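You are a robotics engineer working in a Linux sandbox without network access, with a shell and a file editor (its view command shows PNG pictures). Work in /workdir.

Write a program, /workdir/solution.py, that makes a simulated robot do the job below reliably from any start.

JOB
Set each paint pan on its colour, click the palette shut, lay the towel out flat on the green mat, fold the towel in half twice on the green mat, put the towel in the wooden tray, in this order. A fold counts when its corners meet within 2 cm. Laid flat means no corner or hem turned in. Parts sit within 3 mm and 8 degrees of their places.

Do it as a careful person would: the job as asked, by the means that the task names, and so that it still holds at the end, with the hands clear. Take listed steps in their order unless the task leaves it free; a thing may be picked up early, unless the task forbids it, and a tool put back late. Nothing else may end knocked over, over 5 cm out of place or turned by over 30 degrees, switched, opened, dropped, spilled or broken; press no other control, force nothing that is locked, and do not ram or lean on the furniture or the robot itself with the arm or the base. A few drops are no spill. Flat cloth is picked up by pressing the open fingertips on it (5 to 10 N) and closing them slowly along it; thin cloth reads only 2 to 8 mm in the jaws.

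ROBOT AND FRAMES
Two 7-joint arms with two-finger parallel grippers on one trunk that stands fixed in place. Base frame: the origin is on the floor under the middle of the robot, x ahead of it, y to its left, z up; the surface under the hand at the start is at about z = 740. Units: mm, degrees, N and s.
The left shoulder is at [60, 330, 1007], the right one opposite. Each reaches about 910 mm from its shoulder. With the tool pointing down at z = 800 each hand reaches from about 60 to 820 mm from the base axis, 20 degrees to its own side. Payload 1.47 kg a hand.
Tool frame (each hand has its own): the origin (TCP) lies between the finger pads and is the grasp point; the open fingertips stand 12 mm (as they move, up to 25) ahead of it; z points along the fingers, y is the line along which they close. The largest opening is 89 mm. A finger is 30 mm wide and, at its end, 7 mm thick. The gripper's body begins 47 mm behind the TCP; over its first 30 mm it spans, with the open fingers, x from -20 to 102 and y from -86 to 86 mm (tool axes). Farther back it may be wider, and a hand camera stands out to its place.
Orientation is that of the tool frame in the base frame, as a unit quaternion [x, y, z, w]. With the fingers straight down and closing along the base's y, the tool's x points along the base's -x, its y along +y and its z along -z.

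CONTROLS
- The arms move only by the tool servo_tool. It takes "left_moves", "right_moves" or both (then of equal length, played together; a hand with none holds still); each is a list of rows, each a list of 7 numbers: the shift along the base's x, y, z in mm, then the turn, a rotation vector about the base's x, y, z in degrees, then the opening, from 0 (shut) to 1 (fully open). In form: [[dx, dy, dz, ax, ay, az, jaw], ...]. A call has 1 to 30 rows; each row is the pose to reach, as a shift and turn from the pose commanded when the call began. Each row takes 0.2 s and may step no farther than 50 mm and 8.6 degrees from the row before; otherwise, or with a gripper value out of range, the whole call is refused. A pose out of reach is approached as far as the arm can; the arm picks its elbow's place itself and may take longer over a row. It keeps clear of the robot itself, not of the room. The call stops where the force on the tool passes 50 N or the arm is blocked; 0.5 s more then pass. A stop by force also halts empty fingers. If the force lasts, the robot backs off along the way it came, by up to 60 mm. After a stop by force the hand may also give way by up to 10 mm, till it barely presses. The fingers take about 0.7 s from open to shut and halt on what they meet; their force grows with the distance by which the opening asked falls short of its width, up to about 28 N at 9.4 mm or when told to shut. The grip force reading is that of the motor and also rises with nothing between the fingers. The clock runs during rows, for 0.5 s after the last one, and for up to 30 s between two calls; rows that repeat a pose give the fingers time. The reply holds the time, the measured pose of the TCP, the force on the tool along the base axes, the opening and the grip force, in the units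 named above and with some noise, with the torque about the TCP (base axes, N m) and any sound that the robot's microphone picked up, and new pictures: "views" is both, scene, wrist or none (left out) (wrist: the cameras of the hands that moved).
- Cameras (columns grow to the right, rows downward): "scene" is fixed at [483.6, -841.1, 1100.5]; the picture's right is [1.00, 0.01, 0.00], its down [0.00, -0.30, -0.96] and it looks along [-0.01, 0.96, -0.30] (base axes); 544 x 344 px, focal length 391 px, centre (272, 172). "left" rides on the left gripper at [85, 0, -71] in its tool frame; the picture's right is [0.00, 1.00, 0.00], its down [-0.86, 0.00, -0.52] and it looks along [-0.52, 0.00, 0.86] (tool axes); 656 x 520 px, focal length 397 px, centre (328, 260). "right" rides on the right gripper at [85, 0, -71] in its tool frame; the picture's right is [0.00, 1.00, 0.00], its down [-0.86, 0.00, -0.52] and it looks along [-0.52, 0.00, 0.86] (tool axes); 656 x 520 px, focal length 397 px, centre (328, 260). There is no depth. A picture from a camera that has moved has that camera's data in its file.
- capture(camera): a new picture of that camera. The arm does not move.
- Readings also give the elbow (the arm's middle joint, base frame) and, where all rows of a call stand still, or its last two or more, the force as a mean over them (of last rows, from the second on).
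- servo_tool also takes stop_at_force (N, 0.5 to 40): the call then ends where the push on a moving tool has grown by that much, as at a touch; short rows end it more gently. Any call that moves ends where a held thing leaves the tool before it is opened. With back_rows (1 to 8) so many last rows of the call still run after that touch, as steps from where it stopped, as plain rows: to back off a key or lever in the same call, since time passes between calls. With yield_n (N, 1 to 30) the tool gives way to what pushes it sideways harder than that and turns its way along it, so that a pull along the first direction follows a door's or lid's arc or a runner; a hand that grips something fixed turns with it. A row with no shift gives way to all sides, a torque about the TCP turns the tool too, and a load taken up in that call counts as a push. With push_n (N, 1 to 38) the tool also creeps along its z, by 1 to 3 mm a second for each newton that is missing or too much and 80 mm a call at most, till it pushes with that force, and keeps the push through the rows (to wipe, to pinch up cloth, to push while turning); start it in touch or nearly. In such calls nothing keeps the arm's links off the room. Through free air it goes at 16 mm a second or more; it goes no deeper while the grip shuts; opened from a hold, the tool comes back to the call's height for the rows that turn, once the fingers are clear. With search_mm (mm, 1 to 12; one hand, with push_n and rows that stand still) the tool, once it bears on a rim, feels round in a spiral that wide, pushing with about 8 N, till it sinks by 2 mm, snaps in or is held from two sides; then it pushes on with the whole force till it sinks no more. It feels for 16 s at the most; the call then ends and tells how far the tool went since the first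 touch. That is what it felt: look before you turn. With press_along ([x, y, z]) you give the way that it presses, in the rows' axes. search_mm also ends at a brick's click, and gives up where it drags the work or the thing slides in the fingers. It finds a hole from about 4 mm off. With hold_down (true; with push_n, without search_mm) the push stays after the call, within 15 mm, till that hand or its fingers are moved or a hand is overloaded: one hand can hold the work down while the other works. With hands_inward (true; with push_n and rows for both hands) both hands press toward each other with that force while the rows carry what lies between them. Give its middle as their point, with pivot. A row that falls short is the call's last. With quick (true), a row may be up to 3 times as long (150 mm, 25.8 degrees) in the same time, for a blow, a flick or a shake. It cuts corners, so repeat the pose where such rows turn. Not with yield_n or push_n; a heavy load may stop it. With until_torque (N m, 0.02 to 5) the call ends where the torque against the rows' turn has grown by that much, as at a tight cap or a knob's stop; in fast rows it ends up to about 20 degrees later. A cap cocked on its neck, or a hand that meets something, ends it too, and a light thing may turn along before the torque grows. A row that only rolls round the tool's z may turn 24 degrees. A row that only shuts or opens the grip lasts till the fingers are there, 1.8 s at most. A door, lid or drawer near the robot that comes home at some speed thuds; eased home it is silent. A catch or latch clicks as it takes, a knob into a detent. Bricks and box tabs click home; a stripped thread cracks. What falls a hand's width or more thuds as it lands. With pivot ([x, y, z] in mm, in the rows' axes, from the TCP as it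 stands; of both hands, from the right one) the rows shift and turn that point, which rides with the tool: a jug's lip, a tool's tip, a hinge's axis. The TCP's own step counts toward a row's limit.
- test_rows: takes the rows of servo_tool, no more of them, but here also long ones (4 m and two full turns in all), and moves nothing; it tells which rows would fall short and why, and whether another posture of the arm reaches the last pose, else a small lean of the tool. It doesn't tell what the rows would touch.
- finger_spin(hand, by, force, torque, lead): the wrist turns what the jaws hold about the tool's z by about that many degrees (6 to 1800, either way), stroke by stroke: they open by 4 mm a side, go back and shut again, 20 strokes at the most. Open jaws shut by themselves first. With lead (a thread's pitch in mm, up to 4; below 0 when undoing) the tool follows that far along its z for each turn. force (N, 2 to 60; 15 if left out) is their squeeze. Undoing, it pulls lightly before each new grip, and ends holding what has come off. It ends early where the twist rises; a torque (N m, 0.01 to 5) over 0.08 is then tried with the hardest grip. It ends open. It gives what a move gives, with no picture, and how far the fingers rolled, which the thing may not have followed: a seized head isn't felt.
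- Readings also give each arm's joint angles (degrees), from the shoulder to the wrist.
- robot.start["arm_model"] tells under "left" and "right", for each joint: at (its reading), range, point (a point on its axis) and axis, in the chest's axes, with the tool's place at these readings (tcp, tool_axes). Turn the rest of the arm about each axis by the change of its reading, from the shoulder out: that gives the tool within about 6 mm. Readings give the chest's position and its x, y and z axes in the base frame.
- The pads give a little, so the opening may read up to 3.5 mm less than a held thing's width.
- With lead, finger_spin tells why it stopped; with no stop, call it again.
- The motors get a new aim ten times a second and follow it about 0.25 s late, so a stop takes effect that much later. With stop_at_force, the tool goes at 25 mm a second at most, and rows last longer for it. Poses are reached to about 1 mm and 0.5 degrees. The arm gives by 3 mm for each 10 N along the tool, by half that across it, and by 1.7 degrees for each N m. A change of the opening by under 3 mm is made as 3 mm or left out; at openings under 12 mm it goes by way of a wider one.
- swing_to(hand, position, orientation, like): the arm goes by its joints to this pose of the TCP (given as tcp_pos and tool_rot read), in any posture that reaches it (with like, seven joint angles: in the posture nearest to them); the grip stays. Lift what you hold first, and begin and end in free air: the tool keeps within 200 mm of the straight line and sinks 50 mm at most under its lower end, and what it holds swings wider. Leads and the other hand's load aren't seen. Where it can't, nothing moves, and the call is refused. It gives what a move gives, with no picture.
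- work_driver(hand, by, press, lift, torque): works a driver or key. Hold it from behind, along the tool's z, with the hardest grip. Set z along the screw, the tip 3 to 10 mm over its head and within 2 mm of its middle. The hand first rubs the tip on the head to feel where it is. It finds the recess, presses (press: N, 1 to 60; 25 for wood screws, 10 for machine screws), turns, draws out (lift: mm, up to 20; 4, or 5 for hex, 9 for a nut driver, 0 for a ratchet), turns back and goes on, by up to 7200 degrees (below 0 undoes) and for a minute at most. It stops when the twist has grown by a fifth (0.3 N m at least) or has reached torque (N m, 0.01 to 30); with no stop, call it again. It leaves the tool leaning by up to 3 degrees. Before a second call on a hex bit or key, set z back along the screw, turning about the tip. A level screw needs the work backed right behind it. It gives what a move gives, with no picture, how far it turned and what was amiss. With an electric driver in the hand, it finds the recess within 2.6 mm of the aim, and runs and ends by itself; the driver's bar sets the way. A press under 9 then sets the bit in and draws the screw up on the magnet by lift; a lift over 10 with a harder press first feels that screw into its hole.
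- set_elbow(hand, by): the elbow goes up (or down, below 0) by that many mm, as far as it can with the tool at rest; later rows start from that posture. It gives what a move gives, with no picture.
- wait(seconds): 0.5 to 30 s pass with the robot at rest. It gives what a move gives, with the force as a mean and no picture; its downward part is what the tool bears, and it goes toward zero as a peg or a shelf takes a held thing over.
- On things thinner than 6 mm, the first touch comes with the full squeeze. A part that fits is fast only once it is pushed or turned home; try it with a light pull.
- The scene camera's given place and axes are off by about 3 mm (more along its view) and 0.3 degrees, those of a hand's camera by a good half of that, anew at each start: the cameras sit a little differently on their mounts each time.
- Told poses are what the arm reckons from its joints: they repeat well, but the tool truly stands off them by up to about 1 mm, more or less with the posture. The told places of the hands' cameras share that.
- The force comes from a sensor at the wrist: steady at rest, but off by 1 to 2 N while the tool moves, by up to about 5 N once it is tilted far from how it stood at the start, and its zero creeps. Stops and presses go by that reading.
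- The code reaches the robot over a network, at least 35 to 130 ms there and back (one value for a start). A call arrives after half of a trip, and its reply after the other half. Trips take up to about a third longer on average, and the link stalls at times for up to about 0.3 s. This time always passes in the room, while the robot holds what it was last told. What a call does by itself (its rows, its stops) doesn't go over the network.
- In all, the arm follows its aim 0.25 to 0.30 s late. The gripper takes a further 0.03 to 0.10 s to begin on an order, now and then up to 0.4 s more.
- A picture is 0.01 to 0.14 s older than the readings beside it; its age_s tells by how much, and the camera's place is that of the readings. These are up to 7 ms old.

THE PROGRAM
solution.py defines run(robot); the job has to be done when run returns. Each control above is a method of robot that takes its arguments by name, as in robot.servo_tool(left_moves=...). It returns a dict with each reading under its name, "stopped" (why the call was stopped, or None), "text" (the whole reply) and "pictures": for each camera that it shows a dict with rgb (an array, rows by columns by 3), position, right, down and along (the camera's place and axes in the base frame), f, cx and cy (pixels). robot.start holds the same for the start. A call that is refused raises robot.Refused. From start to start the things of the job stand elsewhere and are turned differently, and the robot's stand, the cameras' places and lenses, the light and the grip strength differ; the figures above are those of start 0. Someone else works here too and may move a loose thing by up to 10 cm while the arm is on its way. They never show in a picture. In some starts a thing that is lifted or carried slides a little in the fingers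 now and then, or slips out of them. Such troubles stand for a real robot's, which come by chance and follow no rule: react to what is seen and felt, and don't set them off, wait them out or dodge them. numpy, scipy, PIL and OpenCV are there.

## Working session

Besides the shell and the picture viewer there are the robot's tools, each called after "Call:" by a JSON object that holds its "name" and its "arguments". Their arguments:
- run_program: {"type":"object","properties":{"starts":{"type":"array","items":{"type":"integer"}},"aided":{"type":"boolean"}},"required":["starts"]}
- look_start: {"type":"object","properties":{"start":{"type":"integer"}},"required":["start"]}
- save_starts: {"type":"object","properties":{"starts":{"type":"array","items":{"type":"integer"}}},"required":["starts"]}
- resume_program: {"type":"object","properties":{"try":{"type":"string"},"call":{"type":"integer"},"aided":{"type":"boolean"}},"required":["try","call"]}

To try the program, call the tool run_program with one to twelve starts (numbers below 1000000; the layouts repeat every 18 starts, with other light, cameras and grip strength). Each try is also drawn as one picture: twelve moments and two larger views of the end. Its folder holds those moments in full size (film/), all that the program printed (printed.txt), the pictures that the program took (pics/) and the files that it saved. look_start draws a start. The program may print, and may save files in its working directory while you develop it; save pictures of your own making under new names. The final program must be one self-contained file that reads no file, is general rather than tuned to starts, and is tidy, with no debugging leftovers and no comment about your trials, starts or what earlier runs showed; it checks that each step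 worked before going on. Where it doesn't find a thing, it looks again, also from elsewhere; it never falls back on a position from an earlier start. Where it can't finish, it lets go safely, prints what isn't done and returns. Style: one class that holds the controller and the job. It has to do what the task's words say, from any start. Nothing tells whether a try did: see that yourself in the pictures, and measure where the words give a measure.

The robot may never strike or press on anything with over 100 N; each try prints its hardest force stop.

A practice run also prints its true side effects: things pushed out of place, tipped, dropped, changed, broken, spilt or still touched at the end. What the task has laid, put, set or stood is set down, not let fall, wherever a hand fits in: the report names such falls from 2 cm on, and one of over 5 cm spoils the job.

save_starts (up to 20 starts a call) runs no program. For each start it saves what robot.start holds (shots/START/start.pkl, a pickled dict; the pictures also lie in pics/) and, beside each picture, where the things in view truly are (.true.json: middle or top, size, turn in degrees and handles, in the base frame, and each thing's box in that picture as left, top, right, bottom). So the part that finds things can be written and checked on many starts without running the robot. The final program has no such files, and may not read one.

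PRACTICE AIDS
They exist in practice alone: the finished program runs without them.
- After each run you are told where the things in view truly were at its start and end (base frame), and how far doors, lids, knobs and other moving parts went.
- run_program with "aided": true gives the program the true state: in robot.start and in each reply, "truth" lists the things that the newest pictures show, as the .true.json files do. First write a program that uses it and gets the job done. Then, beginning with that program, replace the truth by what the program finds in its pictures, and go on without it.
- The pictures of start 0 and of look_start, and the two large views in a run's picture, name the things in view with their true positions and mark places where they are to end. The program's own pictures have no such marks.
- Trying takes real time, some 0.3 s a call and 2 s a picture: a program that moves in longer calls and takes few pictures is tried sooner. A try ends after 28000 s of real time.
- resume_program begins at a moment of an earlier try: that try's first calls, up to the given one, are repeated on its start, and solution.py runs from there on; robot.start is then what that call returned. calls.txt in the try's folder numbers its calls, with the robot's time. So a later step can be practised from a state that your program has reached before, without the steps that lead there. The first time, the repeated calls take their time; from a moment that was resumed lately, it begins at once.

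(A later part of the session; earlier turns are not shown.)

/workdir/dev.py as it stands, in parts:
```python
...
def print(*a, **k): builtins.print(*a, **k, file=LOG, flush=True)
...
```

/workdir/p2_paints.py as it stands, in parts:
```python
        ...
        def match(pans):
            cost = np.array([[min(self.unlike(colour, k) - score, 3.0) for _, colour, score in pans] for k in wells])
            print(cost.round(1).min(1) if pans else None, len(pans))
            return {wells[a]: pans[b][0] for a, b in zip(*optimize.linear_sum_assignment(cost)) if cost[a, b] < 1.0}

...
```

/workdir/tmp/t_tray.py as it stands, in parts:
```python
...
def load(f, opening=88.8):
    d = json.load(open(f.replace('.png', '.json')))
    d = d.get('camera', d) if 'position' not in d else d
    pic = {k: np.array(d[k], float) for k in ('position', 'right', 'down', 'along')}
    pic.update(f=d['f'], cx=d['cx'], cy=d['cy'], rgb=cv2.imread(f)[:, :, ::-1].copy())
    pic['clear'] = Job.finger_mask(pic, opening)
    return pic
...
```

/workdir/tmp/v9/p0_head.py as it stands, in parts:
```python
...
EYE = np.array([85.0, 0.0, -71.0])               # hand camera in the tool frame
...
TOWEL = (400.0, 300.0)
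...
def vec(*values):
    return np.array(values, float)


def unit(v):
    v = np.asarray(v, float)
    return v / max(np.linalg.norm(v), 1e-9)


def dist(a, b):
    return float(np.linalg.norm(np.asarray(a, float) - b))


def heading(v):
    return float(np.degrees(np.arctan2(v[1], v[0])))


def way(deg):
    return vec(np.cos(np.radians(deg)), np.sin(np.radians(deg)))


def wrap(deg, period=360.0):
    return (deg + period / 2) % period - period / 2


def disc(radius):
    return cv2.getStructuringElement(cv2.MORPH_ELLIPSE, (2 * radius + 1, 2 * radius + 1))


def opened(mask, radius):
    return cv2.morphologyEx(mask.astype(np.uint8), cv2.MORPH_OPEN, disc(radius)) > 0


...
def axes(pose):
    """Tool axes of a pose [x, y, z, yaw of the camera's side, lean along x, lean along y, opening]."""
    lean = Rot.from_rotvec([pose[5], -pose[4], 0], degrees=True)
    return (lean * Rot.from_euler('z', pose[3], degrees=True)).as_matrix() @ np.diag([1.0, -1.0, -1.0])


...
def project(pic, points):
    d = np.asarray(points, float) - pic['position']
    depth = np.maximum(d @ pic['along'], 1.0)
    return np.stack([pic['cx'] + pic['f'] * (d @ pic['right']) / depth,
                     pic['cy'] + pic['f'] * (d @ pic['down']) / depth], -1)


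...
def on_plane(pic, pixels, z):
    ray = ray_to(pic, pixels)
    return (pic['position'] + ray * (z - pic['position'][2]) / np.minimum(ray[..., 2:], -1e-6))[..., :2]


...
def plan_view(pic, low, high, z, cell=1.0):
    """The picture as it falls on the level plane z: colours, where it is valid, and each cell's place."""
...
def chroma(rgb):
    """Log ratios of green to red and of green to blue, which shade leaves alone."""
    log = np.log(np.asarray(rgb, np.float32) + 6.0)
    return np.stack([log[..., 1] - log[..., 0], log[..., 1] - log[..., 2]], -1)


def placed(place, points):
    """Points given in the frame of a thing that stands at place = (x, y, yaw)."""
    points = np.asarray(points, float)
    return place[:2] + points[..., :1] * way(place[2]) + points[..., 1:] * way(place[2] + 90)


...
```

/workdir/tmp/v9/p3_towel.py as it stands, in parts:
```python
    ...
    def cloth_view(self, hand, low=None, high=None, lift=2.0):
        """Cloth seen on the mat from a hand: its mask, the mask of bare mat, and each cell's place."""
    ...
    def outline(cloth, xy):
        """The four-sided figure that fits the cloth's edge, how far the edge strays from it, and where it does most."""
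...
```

View /workdir/tmp/m.png

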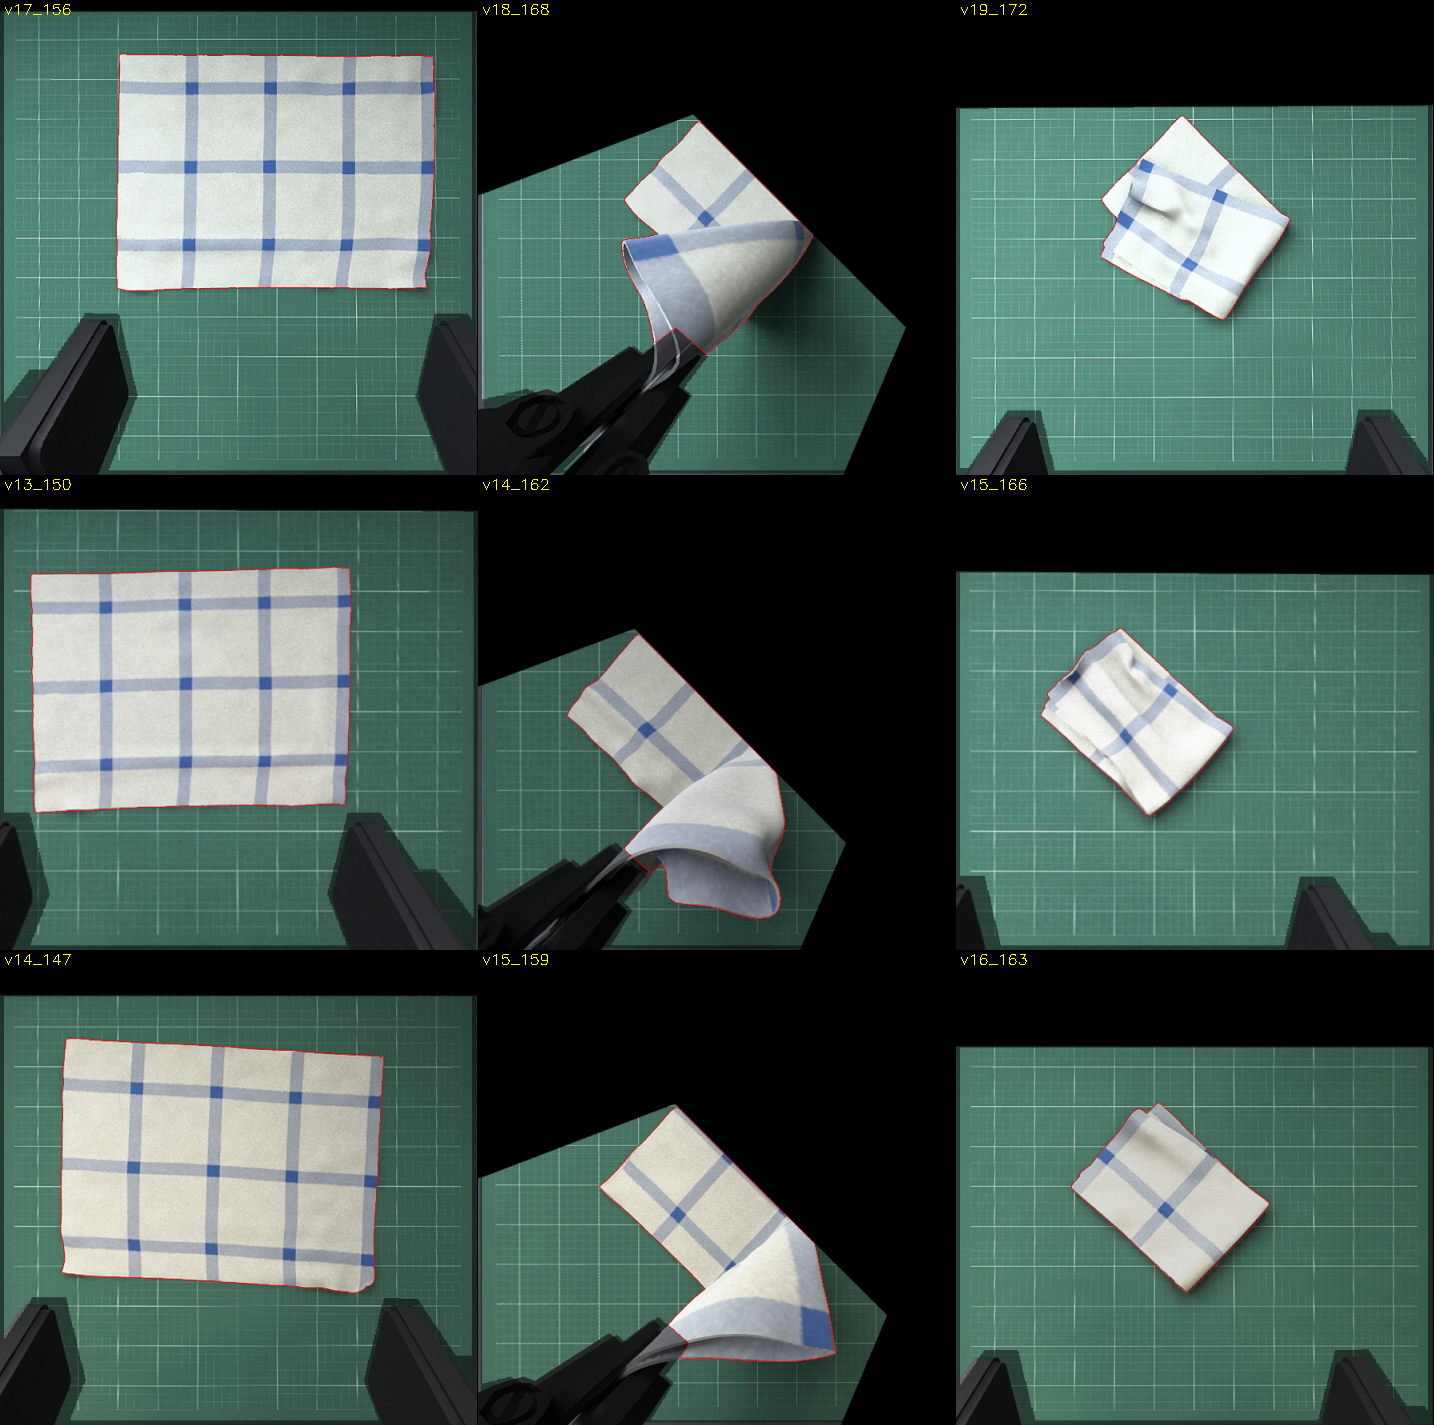

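```bash
cd /workdir && cat tmp/t_crop.py; cat > tmp/t_stat.py <<'E'
import glob,re,sys,json,numpy as np
for d in sorted(glob.glob(f'runs/{sys.argv[1]}_start*')):
    L=open(d+'/log.txt').read().split('\n'); last=None
    for i,l in enumerate(L):
        if 'TOWEL' in l: last=l
        if re.search('NOTE \d+ FLAT',l):
            m=re.match(r'\s*TOWEL (\[\[.*\]\]) (\S+) (\S+) (.*)',last); T=np.array(json.loads(m[1]))
            st=[x for x in L[:i] if 'sides' in x][-1].split(']')[1].split()[0]
            out=f'{d[5:]:13s} {l.split()[1]} open {m[2]} top {m[3]} z{(T[:,2]-742).tolist()} {json.loads(m[4])[:4]} s{st}'
            nx=[x for x in L[i:] if 'TOWEL' in x][:2]
            for x in nx: out+=' | '+str(json.loads(re.match(r'\s*TOWEL (\[\[.*\]\]) (\S+) (\S+) (.*)',x)[4])[:2 if x is nx[0] else 6])
            print(out.replace(', ',','))
E
python3 tmp/t_stat.py '0[89][0-9]'
```

```text
import sys; sys.path.insert(0,'/workdir/tmp')
from t_tray import *
import re
def crop(f,p,r=60,S=3):
    pic=load(f); c=project(pic,p).astype(int)
    im=cv2.copyMakeBorder(pic['rgb'][:,:,::-1],200,200,200,200,0)[c[1]+200-r:c[1]+200+r,c[0]+200-r:c[0]+200+r]
    im=cv2.resize(im,None,fx=S,fy=S,interpolation=cv2.INTER_CUBIC); cv2.putText(im,f[5:].replace('/pics',''),(3,12),0,0.45,(0,255,255)); return im
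if __name__=='__main__':
    ims=[]
    for d,p in (('085_start53',(538,441,745)),('082_start35',(539,433,745)),('082_start19',(539,372,745)),('085_start22',(542,436,745))):
        ims.append(crop(sorted(glob.glob(f'runs/{d}/pics/*_left.png'))[-1],vec(*p)-(0,25,0)))
    cv2.imwrite('tmp/m.png',np.hstack(ims))
082_start19   164 open 0.99 top 755.0 z[13,1,1,3] [288,290,385,398] s7 | [18,3] | [33,3,378,396,375,399]
082_start24   190 open 0.99 top 749.0 z[1,1,1,7] [293,294,393,392] s4 | [5,2] | [22,2,395,380,393,382]
082_start32   170 open 0.99 top 748.0 z[1,1,3,5] [291,294,384,397] s6 | [10,5] | [16,5,386,393,383,397]
082_start35   198 open 1.0 top 759.0 z[1,1,1,17] [292,297,390,392] s3 | [5,1] | [6,1,393,397,394,397]
085_start21   241 open 1.0 top 747.0 z[1,3,1,4] [292,297,391,396] s6 | [17,3] | [8,3,5,9,7,7]
085_start22   170 open 1.0 top 750.0 z[1,6,1,1] [291,292,389,393] s8 | [6,3] | [8,4,10,19,13,17]
085_start23   155 open 0.99 top 757.0 z[15,1,1,9] [289,294,388,395] s4 | [19,2] | [13,2,4,16,4,16]
085_start53   280 open 0.98 top 748.0 z[1,1,1,4] [292,295,391,392] s5 | [26,3] | [15,5,9,20,9,19]
087_start36   156 open 1.0 top 749.0 z[1,1,1,4] [296,294,392,396] s5 | [7,3] | [9,4,10,21,14,17]
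087_start44   169 open 1.0 top 751.0 z[2,1,1,1] [294,296,385,396] s6 | [13,2] | [6,3,23,29,24,29]
087_start46   191 open 0.98 top 749.0 z[1,1,4,1] [296,291,392,383] s9 | [8,8] | [2,5,9,10,10,8]
087_start48   155 open 1.0 top 748.0 z[1,1,1,4] [293,295,391,395] s4 | [14,6] | [5,5,12,18,14,16]
088_start47   155 open 0.98 top 749.0 z[5,1,5,1] [291,294,386,393] s7 | [14,2] | [7,2,4,7,6,5]
088_start51   169 open 0.99 top 753.0 z[1,1,1,1] [294,292,390,386] s8 | [4,5] | [5,5,7,14,10,10]
090_start103  156 open 0.99 top 753.0 z[11,1,1,1] [289,294,385,394] s6 | [38,3] | [16,3,72,55,70,57]
090_start103  252 open 0.98 top 748.0 z[1,1,5,1] [296,295,384,394] s4 | [6,9] | [6,5,9,5,8,3]
090_start104  150 open 0.98 top 750.0 z[1,1,1,2] [294,296,385,396] s4 | [31,26] | [15,28,13,17,19,27]
090_start106  162 open 0.97 top 751.0 z[1,1,1,4] [282,295,381,396] s4 | [26,3] | [2,3,4,9,7,6]
090_start107  154 open 1.0 top 751.0 z[3,1,1,1] [289,296,392,393] s9 | [29,2] | [4,2,3,5,3,6]
090_start114  147 open 0.99 top 752.0 z[1,1,4,10] [286,291,398,376] s6 | [21,5] | [20,5,9,10,13,13]
090_start117  159 open 0.98 top 752.0 z[10,1,2,1] [289,295,384,391] s6 | [13,4] | [7,4,8,12,9,9]/workdir/tmp/t_stat.py:6: SyntaxWarning: invalid escape sequence '\d'
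  if re.search('NOTE \d+ FLAT',l):
```

```bash
cd /workdir && cat > tmp/t_corn.py <<'E'
import sys; sys.path.insert(0,'/workdir/tmp')
from t_crop import *
def pic_of(d, call):
    # picture taken by the left hand at this call: match the logged pose
    l=[x for x in open(d+'/log.txt') if x.startswith(f'[{call} ')][0]
    p=vec(*map(float,re.search(r'\] l (\S+) (\S+) (\S+)',l).groups())); t=float(re.search(r't=([\d.]+)',l)[1])
    return p,t
def flats(d):
    L=open(d+'/log.txt').read().split('\n'); n=0; out=[]
    files=sorted(glob.glob(d+'/pics/*.json'))
    for i,l in enumerate(L):
        if 'TOWEL' in l: last=l; at=[x for x in L[:i] if x.startswith('[') and ' t=' in x][-1]
        if re.search(r'NOTE \d+ FLAT',l):
            out.append((np.array(json.loads(re.match(r'\s*TOWEL (\[\[.*\]\])',last)[1]),float), at))
    return out
if __name__=='__main__':
    d='runs/090_start114'; print(open(sorted(glob.glob(d+'/pics/*_left.json'))[-1]).read()[:600]); print(flats(d)); print([f[-12:-4] for f in sorted(glob.glob(d+'/pics/*_left.png'))])
E
python3 tmp/t_corn.py
```

```text
{"position": [438.7, 229.0, 1230.3], "right": [0.0005, -1.0, -0.0016], "down": [-0.998, -0.0006, 0.0634], "along": [-0.0634, 0.0016, -0.998], "f": 397.0, "cx": 328.0, "cy": 260.0, "age_s": 0.041}
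[(array([[703.,  22., 743.],
       [724., 419., 743.],
       [433., 424., 746.],
       [418.,  48., 752.]]), '[147 servo t=285.6 +3.5 real 6] l 464.5 225.4 1129.9 -0.1 27.1 -0.1 88.8 F[0.6,0.9,0.0] g0 q[-23,-38,29,128,18,58,0] r 420.8 -289.7 1064.6 -0.1 0.1 -0.2 29.6 F[0.0,0.4,0.2] g0 q[27,-23,-16,123,-6,79,13]')]
['000_left', '002_left', '125_left', '126_left', '127_left', '142_left', '143_left', '144_left', '145_left', '146_left', '160_left', '163_left', '177_left', '182_left', '196_left', '201_left']
```

```bash
cd /workdir && cat > tmp/t_corn.py <<'E'
import sys; sys.path.insert(0,'/workdir/tmp')
from t_crop import *
def left_pics(d):
    """(call number, file) of the left pictures, in order, matched by the camera's place"""
    L=[x for x in open(d+'/log.txt') if x.startswith('[') and ' t=' in x and '] l ' in x]
    poses=[(int(x[1:].split()[0]),vec(*map(float,re.search(r'\] l ((?:\S+ ){7})',x)[1].split()))) for x in L]
    out=[]; last=0
    for f in sorted(glob.glob(d+'/pics/*_left.json'))[1:]:
        n=int(f.split('/')[-1][:3]); p=np.array(json.load(open(f))['position'])
        c=[(k,dist(q[:3]+axes(q)@EYE,p)) for k,q in poses if k>last and k<=n]
        c=[k for k,e in c if e<4]
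        if c: last=c[0]; out.append((last,f.replace('.json','.png')))
    return dict(out)
def notes(d,word):
    L=open(d+'/log.txt').read().split('\n'); out=[]
    for i,l in enumerate(L):
        if 'TOWEL' in l: last=l
        m=re.search(r'NOTE (\d+) (%s)'%word,l)
        if m: out.append((int(m[1]),np.array(json.loads(re.match(r'\s*TOWEL (\[\[.*\]\])',last)[1]),float)))
    return out
def plan(f,c,r=50,z=744,S=2.4,T=None):
    pic=load(f); rgb,seen,xy=plan_view(pic,c[:2]-r,c[:2]+r,z,1/S)
    im=np.clip(rgb[::-1,::-1,::-1],0,255).astype(np.uint8).copy()
    for p in (T if T is not None else []):
        q=on_plane(pic,project(pic,p),z); u=(c[:2]+r-q)*S; cv2.circle(im,(int(u[1]),int(u[0])),2,(0,0,255),-1)
    return im
if __name__=='__main__':
    rows=[]
    for d in ('090_start114','090_start106','082_start19','085_start23','090_start117','082_start35'):
        P=left_pics('runs/'+d); call,T=notes('runs/'+d,'FLAT')[0]
        f=P[max(k for k in P if k<=call)]
        ims=[plan(f,p,T=T) for p in T]
        cv2.putText(ims[0],d,(3,12),0,0.45,(0,255,255)); rows.append(np.vstack(ims))
    cv2.imwrite('tmp/m.png',np.hstack(rows))
E
python3 tmp/t_corn.py
```

```text
(no output)
```

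View /workdir/tmp/m.png

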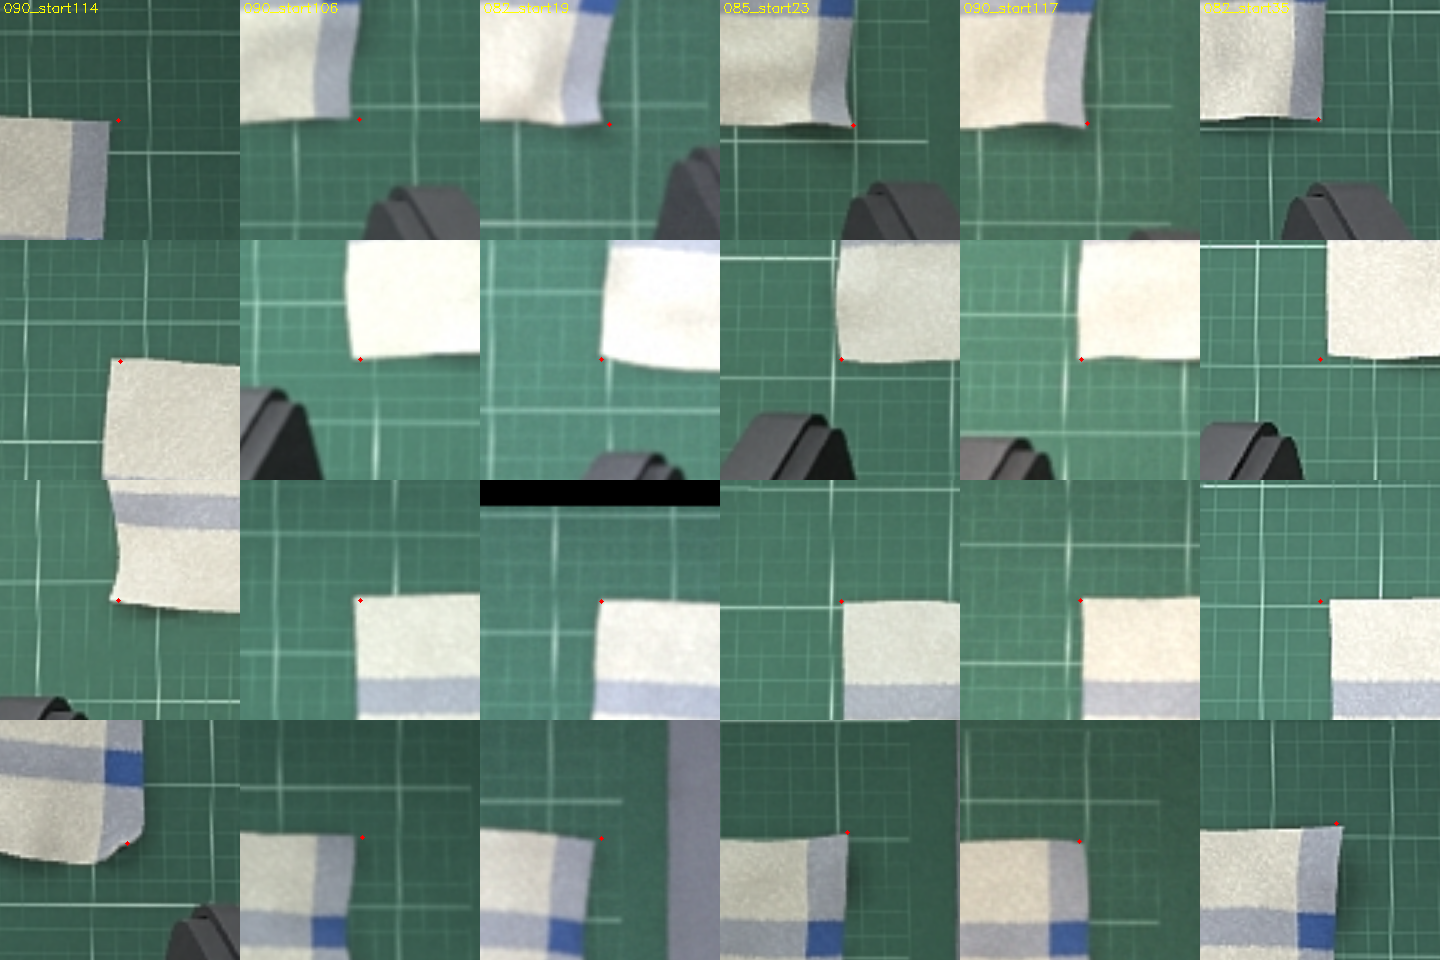

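```bash
cd /workdir && cat > tmp/t_pack.py <<'E'
import sys; sys.path.insert(0,'/workdir/tmp')
from t_corn import *
ims=[]
for d in sys.argv[1:]:
    P=left_pics('runs/'+d)
    for call,T in notes('runs/'+d,'FOLDED'):
        f=P[max(k for k in P if k<=call)]
        im=plan(f,T.mean(0)-(0,35,0),r=70,z=746,S=2.6,T=T); cv2.putText(im,d,(3,12),0,0.45,(0,255,255)); ims.append(im)
while len(ims)%4: ims.append(ims[0]*0)
cv2.imwrite('tmp/m.png',np.vstack([np.hstack(ims[k:k+4]) for k in range(0,len(ims),4)]))
E
python3 tmp/t_pack.py 090_start104 090_start114 090_start117 090_start106 090_start103 090_start107 088_start51 087_start44 087_start36 085_start22 085_start53 085_start23
```

```text
(no output)
```

View /workdir/tmp/m.png

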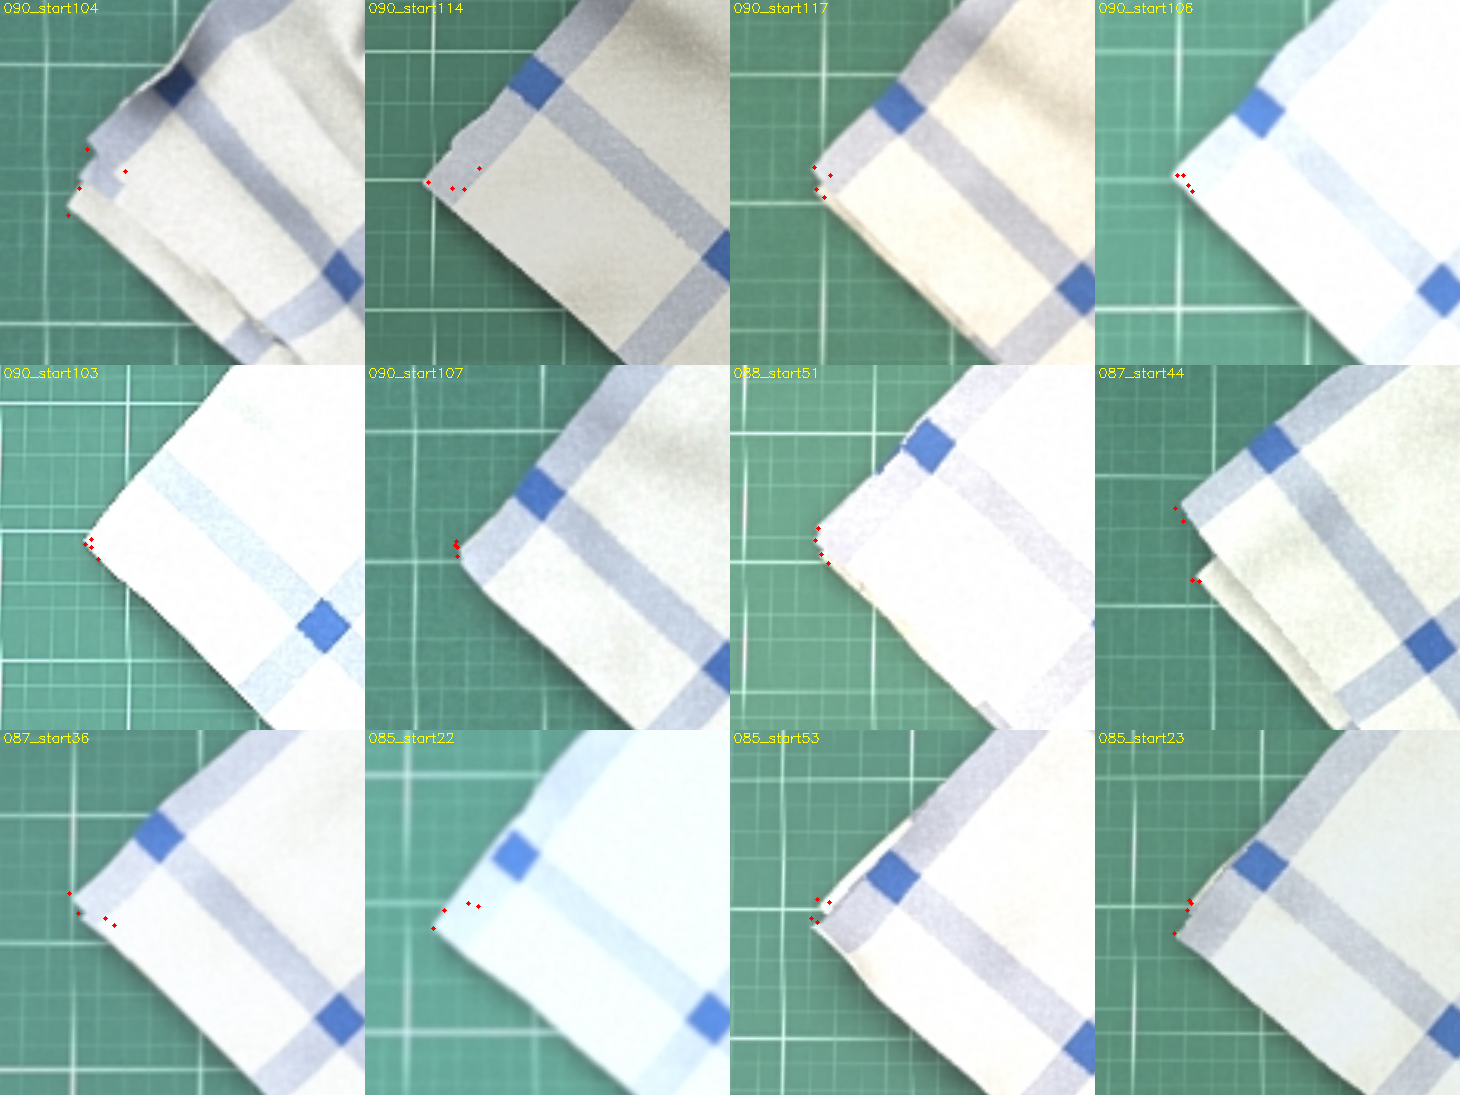

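```bash
cd /workdir && cat > tmp/t_aim.py <<'E'
import sys; sys.path.insert(0,'/workdir/tmp')
from t_corn import *
for d in sorted(glob.glob(f'runs/{sys.argv[1]}_start*')):
    L=open(d+'/log.txt').read()
    fl=notes(d,'FLAT'); far=re.findall(r'(\[\[[^\n]*\]\])[^\n]*\nfar corner \[ *([\d.]+) +([\d.]+) *\] (\S+) (\S+)',L)
    for (call,T),f in zip(notes(d,'FOLDED|MISHAP the folds'),far):
        T0=[t for c,t in fl if c<call][-1]; m=T0.mean(0)
        C,D,A,B=sorted(range(4),key=lambda k:heading(T0[k]-m))
        R=np.array([way(45),way(135)]); P=np.array(json.loads(f[0]),float); c=vec(float(f[1]),float(f[2]))
        r=lambda v:(R@v[:2]).round().astype(int).tolist()
        print(f'{d[5:]:13s}','A-B',r(T[A]-T[B]),'C-B',r(T[C]-T[B]),'D-B',r(T[D]-T[B]),'seen-B',r(c-P[B,:2]),'B moved',r(T[B]-P[B]),'run/side',round(float(f[3])),round(float(f[4])),'z',(T[[A,B,C,D],2]-742).astype(int).tolist(),'far',c)
E
python3 tmp/t_aim.py '0[89][05780]'
```

```text
085_start21   A-B [-3, 0] C-B [1, -5] D-B [-1, 1] seen-B [-5, 1] B moved [0, 0] run/side 266 18 z [1, 3, 5, 10] far [537. 352.]
085_start22   A-B [-3, -1] C-B [4, 8] D-B [2, 16] seen-B [6, 4] B moved [1, 1] run/side 276 20 z [1, 3, 4, 6] far [542. 436.]
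085_start23   A-B [-1, 1] C-B [-2, 4] D-B [-7, 13] seen-B [0, 0] B moved [0, 0] run/side 274 20 z [1, 3, 3, 10] far [541. 432.]
085_start53   A-B [-4, -2] C-B [-6, 6] D-B [-8, 6] seen-B [-1, 3] B moved [1, 1] run/side 273 23 z [1, 3, 4, 19] far [538. 441.]
087_start36   A-B [-4, -1] C-B [8, 6] D-B [17, 3] seen-B [-3, 1] B moved [9, 1] run/side 271 18 z [1, 3, 4, 3] far [538. 433.]
087_start44   A-B [-1, -1] C-B [19, -13] D-B [25, -15] seen-B [-3, -1] B moved [15, -1] run/side 265 10 z [1, 3, 2, 2] far [539.         348.00001526]
087_start46   A-B [4, 2] C-B [8, -4] D-B [9, -4] seen-B [-1, 3] B moved [16, 0] run/side 259 15 z [1, 4, 3, 5] far [531.60559082 347.52793884]
087_start48   A-B [2, -5] C-B [9, 6] D-B [13, 8] seen-B [-1, 1] B moved [22, -2] run/side 270 17 z [1, 2, 5, 8] far [538. 381.]
088_start47   A-B [-1, 0] C-B [1, -4] D-B [2, 4] seen-B [1, 1] B moved [1, 0] run/side 270 14 z [1, 3, 5, 6] far [542. 352.]
088_start51   A-B [5, -1] C-B [11, -7] D-B [8, -3] seen-B [3, 0] B moved [-1, 1] run/side 270 14 z [1, 3, 6, 7] far [542. 425.]
090_start103  A-B [-1, 1] C-B [-49, 53] D-B [-41, 40] seen-B [-40, 46] B moved [0, 0] run/side 224 59 z [1, 3, 1, 4] far [478.00012207 424.        ]
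090_start103  A-B [6, -1] C-B [8, -4] D-B [6, -1] seen-B [2, -2] B moved [-1, 1] run/side 258 14 z [1, 2, 2, 6] far [534.00012207 417.        ]
090_start104  A-B [-4, -28] C-B [2, -11] D-B [9, -23] seen-B [1, -4] B moved [3, 1] run/side 260 10 z [1, 1, 8, 11] far [538.00012207 342.00001526]
090_start106  A-B [-2, 1] C-B [3, -1] D-B [4, 0] seen-B [0, 1] B moved [-1, 1] run/side 268 19 z [1, 3, 6, 7] far [537. 354.]
090_start107  A-B [-1, 1] C-B [-1, 1] D-B [-5, 4] seen-B [-3, 2] B moved [0, 0] run/side 272 19 z [1, 2, 4, 4] far [540.10144043 436.56041718]
090_start114  A-B [4, 3] C-B [1, -10] D-B [11, 8] seen-B [7, 4] B moved [0, 0] run/side 268 18 z [1, 3, 3, 6] far [538. 353.]
090_start117  A-B [-4, 0] C-B [-1, -8] D-B [6, -6] seen-B [1, 1] B moved [1, 2] run/side 276 16 z [1, 2, 4, 5] far [545. 358.]
```

```bash
cd /workdir && cat > tmp/t_chk.py <<'E'
import sys; sys.path.insert(0,'/workdir/tmp')
from t_corn import *
M={0:(490,305),1:(540,255),6:(540,205),8:(490,155),12:(490,255),14:(540,155),17:(490,405)}
for k in (2,4,5,13,15): M[k]=M[0]
for k in (3,7,9,10,11,16): M[k]=(490,205)
def view(j,f,lift=2.0):
    pic=load(f); j.picture=lambda h:pic
    cloth,bare,xy=j.cloth_view('left',lift=lift)
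    rgb,_,_=plan_view(pic,j.mat_low,j.mat_high,742+lift)
    t=chroma(cv2.blur(rgb,(3,3)))
    return cloth,bare,xy,xy[opened(cloth&(t[...,0]-t[...,1]>0.55),2)]
def sq(pl,p):
    q=pl[np.linalg.norm(pl-p,axis=1).argmin()]
    return pl[np.linalg.norm(pl-q,axis=1)<28].mean(0)
def sharp(cloth,xy,quad,r=14):
    w=disc(r).astype(np.float32); ang=360*cv2.filter2D(cloth.astype(np.float32),-1,w)/w.sum()
    return [round(float(ang[cloth&(np.linalg.norm(xy-p,axis=-1)<25)].min())) for p in quad]
if __name__=='__main__':
  for d in sorted(glob.glob(f'runs/{sys.argv[1]}_start*')):
    j=job(*M[int(d.split('start')[1])%18]); P=left_pics(d); L=open(d+'/log.txt').read()
    fl=notes(d,'FLAT'); far=re.findall(r'far corner \[ *([\d.]+) +([\d.]+)',L)
    for (call,T),f in zip(notes(d,'FOLDED|MISHAP the folds'),far):
        c0,T0=[(c,t) for c,t in fl if c<call][-1]; m=T0.mean(0)
        C,D,A,B=sorted(range(4),key=lambda k:heading(T0[k]-m))
        cloth,bare,xy,pl=view(j,P[max(k for k in P if k<=c0)]); quad=j.outline(cloth,xy)[0]; sh=sharp(cloth,xy,quad)
        o=quad[1]-sq(pl,quad[1]); o=vec(o@unit(quad[1]-quad[2]),o@unit(quad[1]-quad[0]))
        cloth,bare,xy,pl=view(j,P[max(k for k in P if k<=call)],5.0); pts=xy[cloth]
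        yaw=45+wrap(cv2.minAreaRect(pts.astype(np.float32))[2]-45,90); b=vec(*map(float,f))
        ov=placed(vec(0,0,yaw),o); Dp=sq(pl,b-ov)+ov
        S=[pts[np.argmax(pts@way(yaw+a))] for a in (25,45,65)]
        tm=max(dist(p,q) for p in T for q in T); allp=[b,Dp,*S]
        print(f'{d[5:]:13s}',sh,o.round(),'Derr',(Dp-T[D,:2]).round(),'true',round(tm),'est',round(max(dist(p,q) for p in allp for q in allp)),'D-b',round(dist(Dp,b)),'S-b',[round(dist(s,b)) for s in S],'S-D',[round(dist(s,Dp)) for s in S])
E
python3 tmp/t_chk.py '0[89][5780]'
```

```text
085_start21   [124, 107, 113, 113] [ 8. 43.] Derr [-1.  2.] true 9 est 5 D-b 5 S-b [4, 2, 2] S-D [4, 3, 3]
085_start22   [122, 120, 127, 113] [ 8. 44.] Derr [0. 3.] true 19 est 16 D-b 16 S-b [12, 14, 14] S-D [4, 3, 3]
085_start23   [97, 104, 115, 124] [ 8. 43.] Derr [1. 3.] true 16 est 16 D-b 15 S-b [13, 16, 16] S-D [4, 4, 4]
085_start53   [124, 120, 117, 119] [ 9. 44.] Derr [-7. 10.] true 20 est 17 D-b 16 S-b [1, 9, 9] S-D [17, 8, 8]
087_start36   [113, 110, 113, 102] [ 7. 40.] Derr [-1. -1.] true 21 est 28 D-b 28 S-b [27, 27, 25] S-D [1, 1, 3]
087_start44   [111, 118, 118, 115] [10. 42.] Derr [3. 1.] true 29 est 47 D-b 47 S-b [45, 45, 16] S-D [4, 4, 32]
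087_start46   [119, 122, 105, 112] [ 7. 58.] Derr [-1.  2.] true 10 est 27 D-b 27 S-b [27, 27, 18] S-D [4, 4, 10]
087_start48   [115, 125, 110, 120] [ 8. 42.] Derr [-2.  2.] true 18 est 36 D-b 36 S-b [34, 34, 33] S-D [3, 3, 3]
088_start47   [104, 116, 109, 123] [ 9. 41.] Derr [5. 4.] true 7 est 9 D-b 9 S-b [6, 5, 5] S-D [3, 5, 5]
088_start51   [132, 113, 119, 116] [ 6. 54.] Derr [ 3. -1.] true 14 est 13 D-b 8 S-b [12, 6, 1] S-D [4, 4, 9]
090_start103  [106, 117, 107, 121] [11. 40.] Derr [10.  8.] true 72 est 72 D-b 15 S-b [62, 10, 10] S-D [48, 25, 25]
090_start103  [105, 113, 121, 110] [91. 41.] Derr [3. 3.] true 9 est 8 D-b 8 S-b [6, 5, 5] S-D [2, 3, 3]
090_start104  [112, 115, 113, 112] [10. 43.] Derr [0. 3.] true 28 est 23 D-b 21 S-b [6, 4, 4] S-D [18, 23, 23]
090_start106  [113, 113, 108, 117] [ 9. 44.] Derr [-0.  7.] true 9 est 9 D-b 9 S-b [7, 5, 5] S-D [4, 4, 4]
090_start107  [110, 143, 116, 115] [ 9. 42.] Derr [-0.  5.] true 6 est 7 D-b 5 S-b [2, 5, 5] S-D [7, 6, 6]
090_start114  [145, 117, 117, 107] [ 7. 58.] Derr [1. 4.] true 20 est 9 D-b 9 S-b [8, 8, 8] S-D [1, 2, 2]
090_start117  [106, 126, 115, 107] [12. 41.] Derr [1. 5.] true 12 est 15 D-b 9 S-b [8, 5, 6] S-D [4, 5, 15]
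```

```bash
cd /workdir && cat > tmp/t_sh.py <<'E'
import sys; sys.path.insert(0,'/workdir/tmp')
from t_chk import *
ims=[]
for d in sorted(glob.glob('runs/0[89][25780]_start*')):
    j=job(*M[int(d.split('start')[1])%18]); P=left_pics(d)
    for c0,T0 in notes(d,'FLAT'):
        f=P[max(k for k in P if k<=c0)]
        cloth,bare,xy,pl=view(j,f); quad=j.outline(cloth,xy)[0]
        a,b=sharp(cloth,xy,quad,14),sharp(cloth,xy,quad,22)
        print(d[5:],a,b)
        for k in range(4):
            if a[k]>126 or b[k]>114:
                im=plan(f,quad[k],T=T0); cv2.putText(im,f'{d[5:]} {a[k]} {b[k]}',(3,12),0,0.45,(0,255,255)); ims.append(im)
cv2.imwrite('tmp/m.png',np.hstack(ims[:7]))
E
python3 tmp/t_sh.py
```

```text
082_start19 [116, 116, 123, 123] [108, 108, 113, 113]
082_start24 [106, 119, 131, 126] [99, 110, 119, 119]
082_start32 [127, 115, 108, 115] [117, 109, 101, 106]
082_start35 [113, 102, 112, 115] [107, 95, 104, 108]
085_start21 [124, 107, 113, 113] [111, 99, 105, 105]
085_start22 [122, 120, 127, 113] [117, 111, 117, 106]
085_start23 [97, 104, 115, 124] [91, 97, 108, 115]
085_start53 [124, 120, 117, 119] [114, 110, 107, 110]
087_start36 [113, 110, 113, 102] [107, 101, 105, 97]
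087_start44 [111, 118, 118, 115] [102, 112, 109, 108]
087_start46 [119, 122, 105, 112] [110, 113, 98, 104]
087_start48 [115, 125, 110, 120] [108, 112, 104, 111]
088_start47 [104, 116, 109, 123] [100, 108, 101, 113]
088_start51 [132, 113, 119, 116] [122, 106, 110, 105]
090_start103 [106, 117, 107, 121] [101, 109, 99, 114]
090_start103 [105, 113, 121, 110] [96, 106, 113, 104]
090_start104 [112, 115, 113, 112] [105, 110, 105, 105]
090_start106 [113, 113, 108, 117] [108, 105, 102, 109]
090_start107 [110, 143, 116, 115] [103, 131, 108, 107]
090_start114 [145, 117, 117, 107] [137, 107, 109, 101]
090_start117 [106, 126, 115, 107] [98, 118, 106, 102]
```

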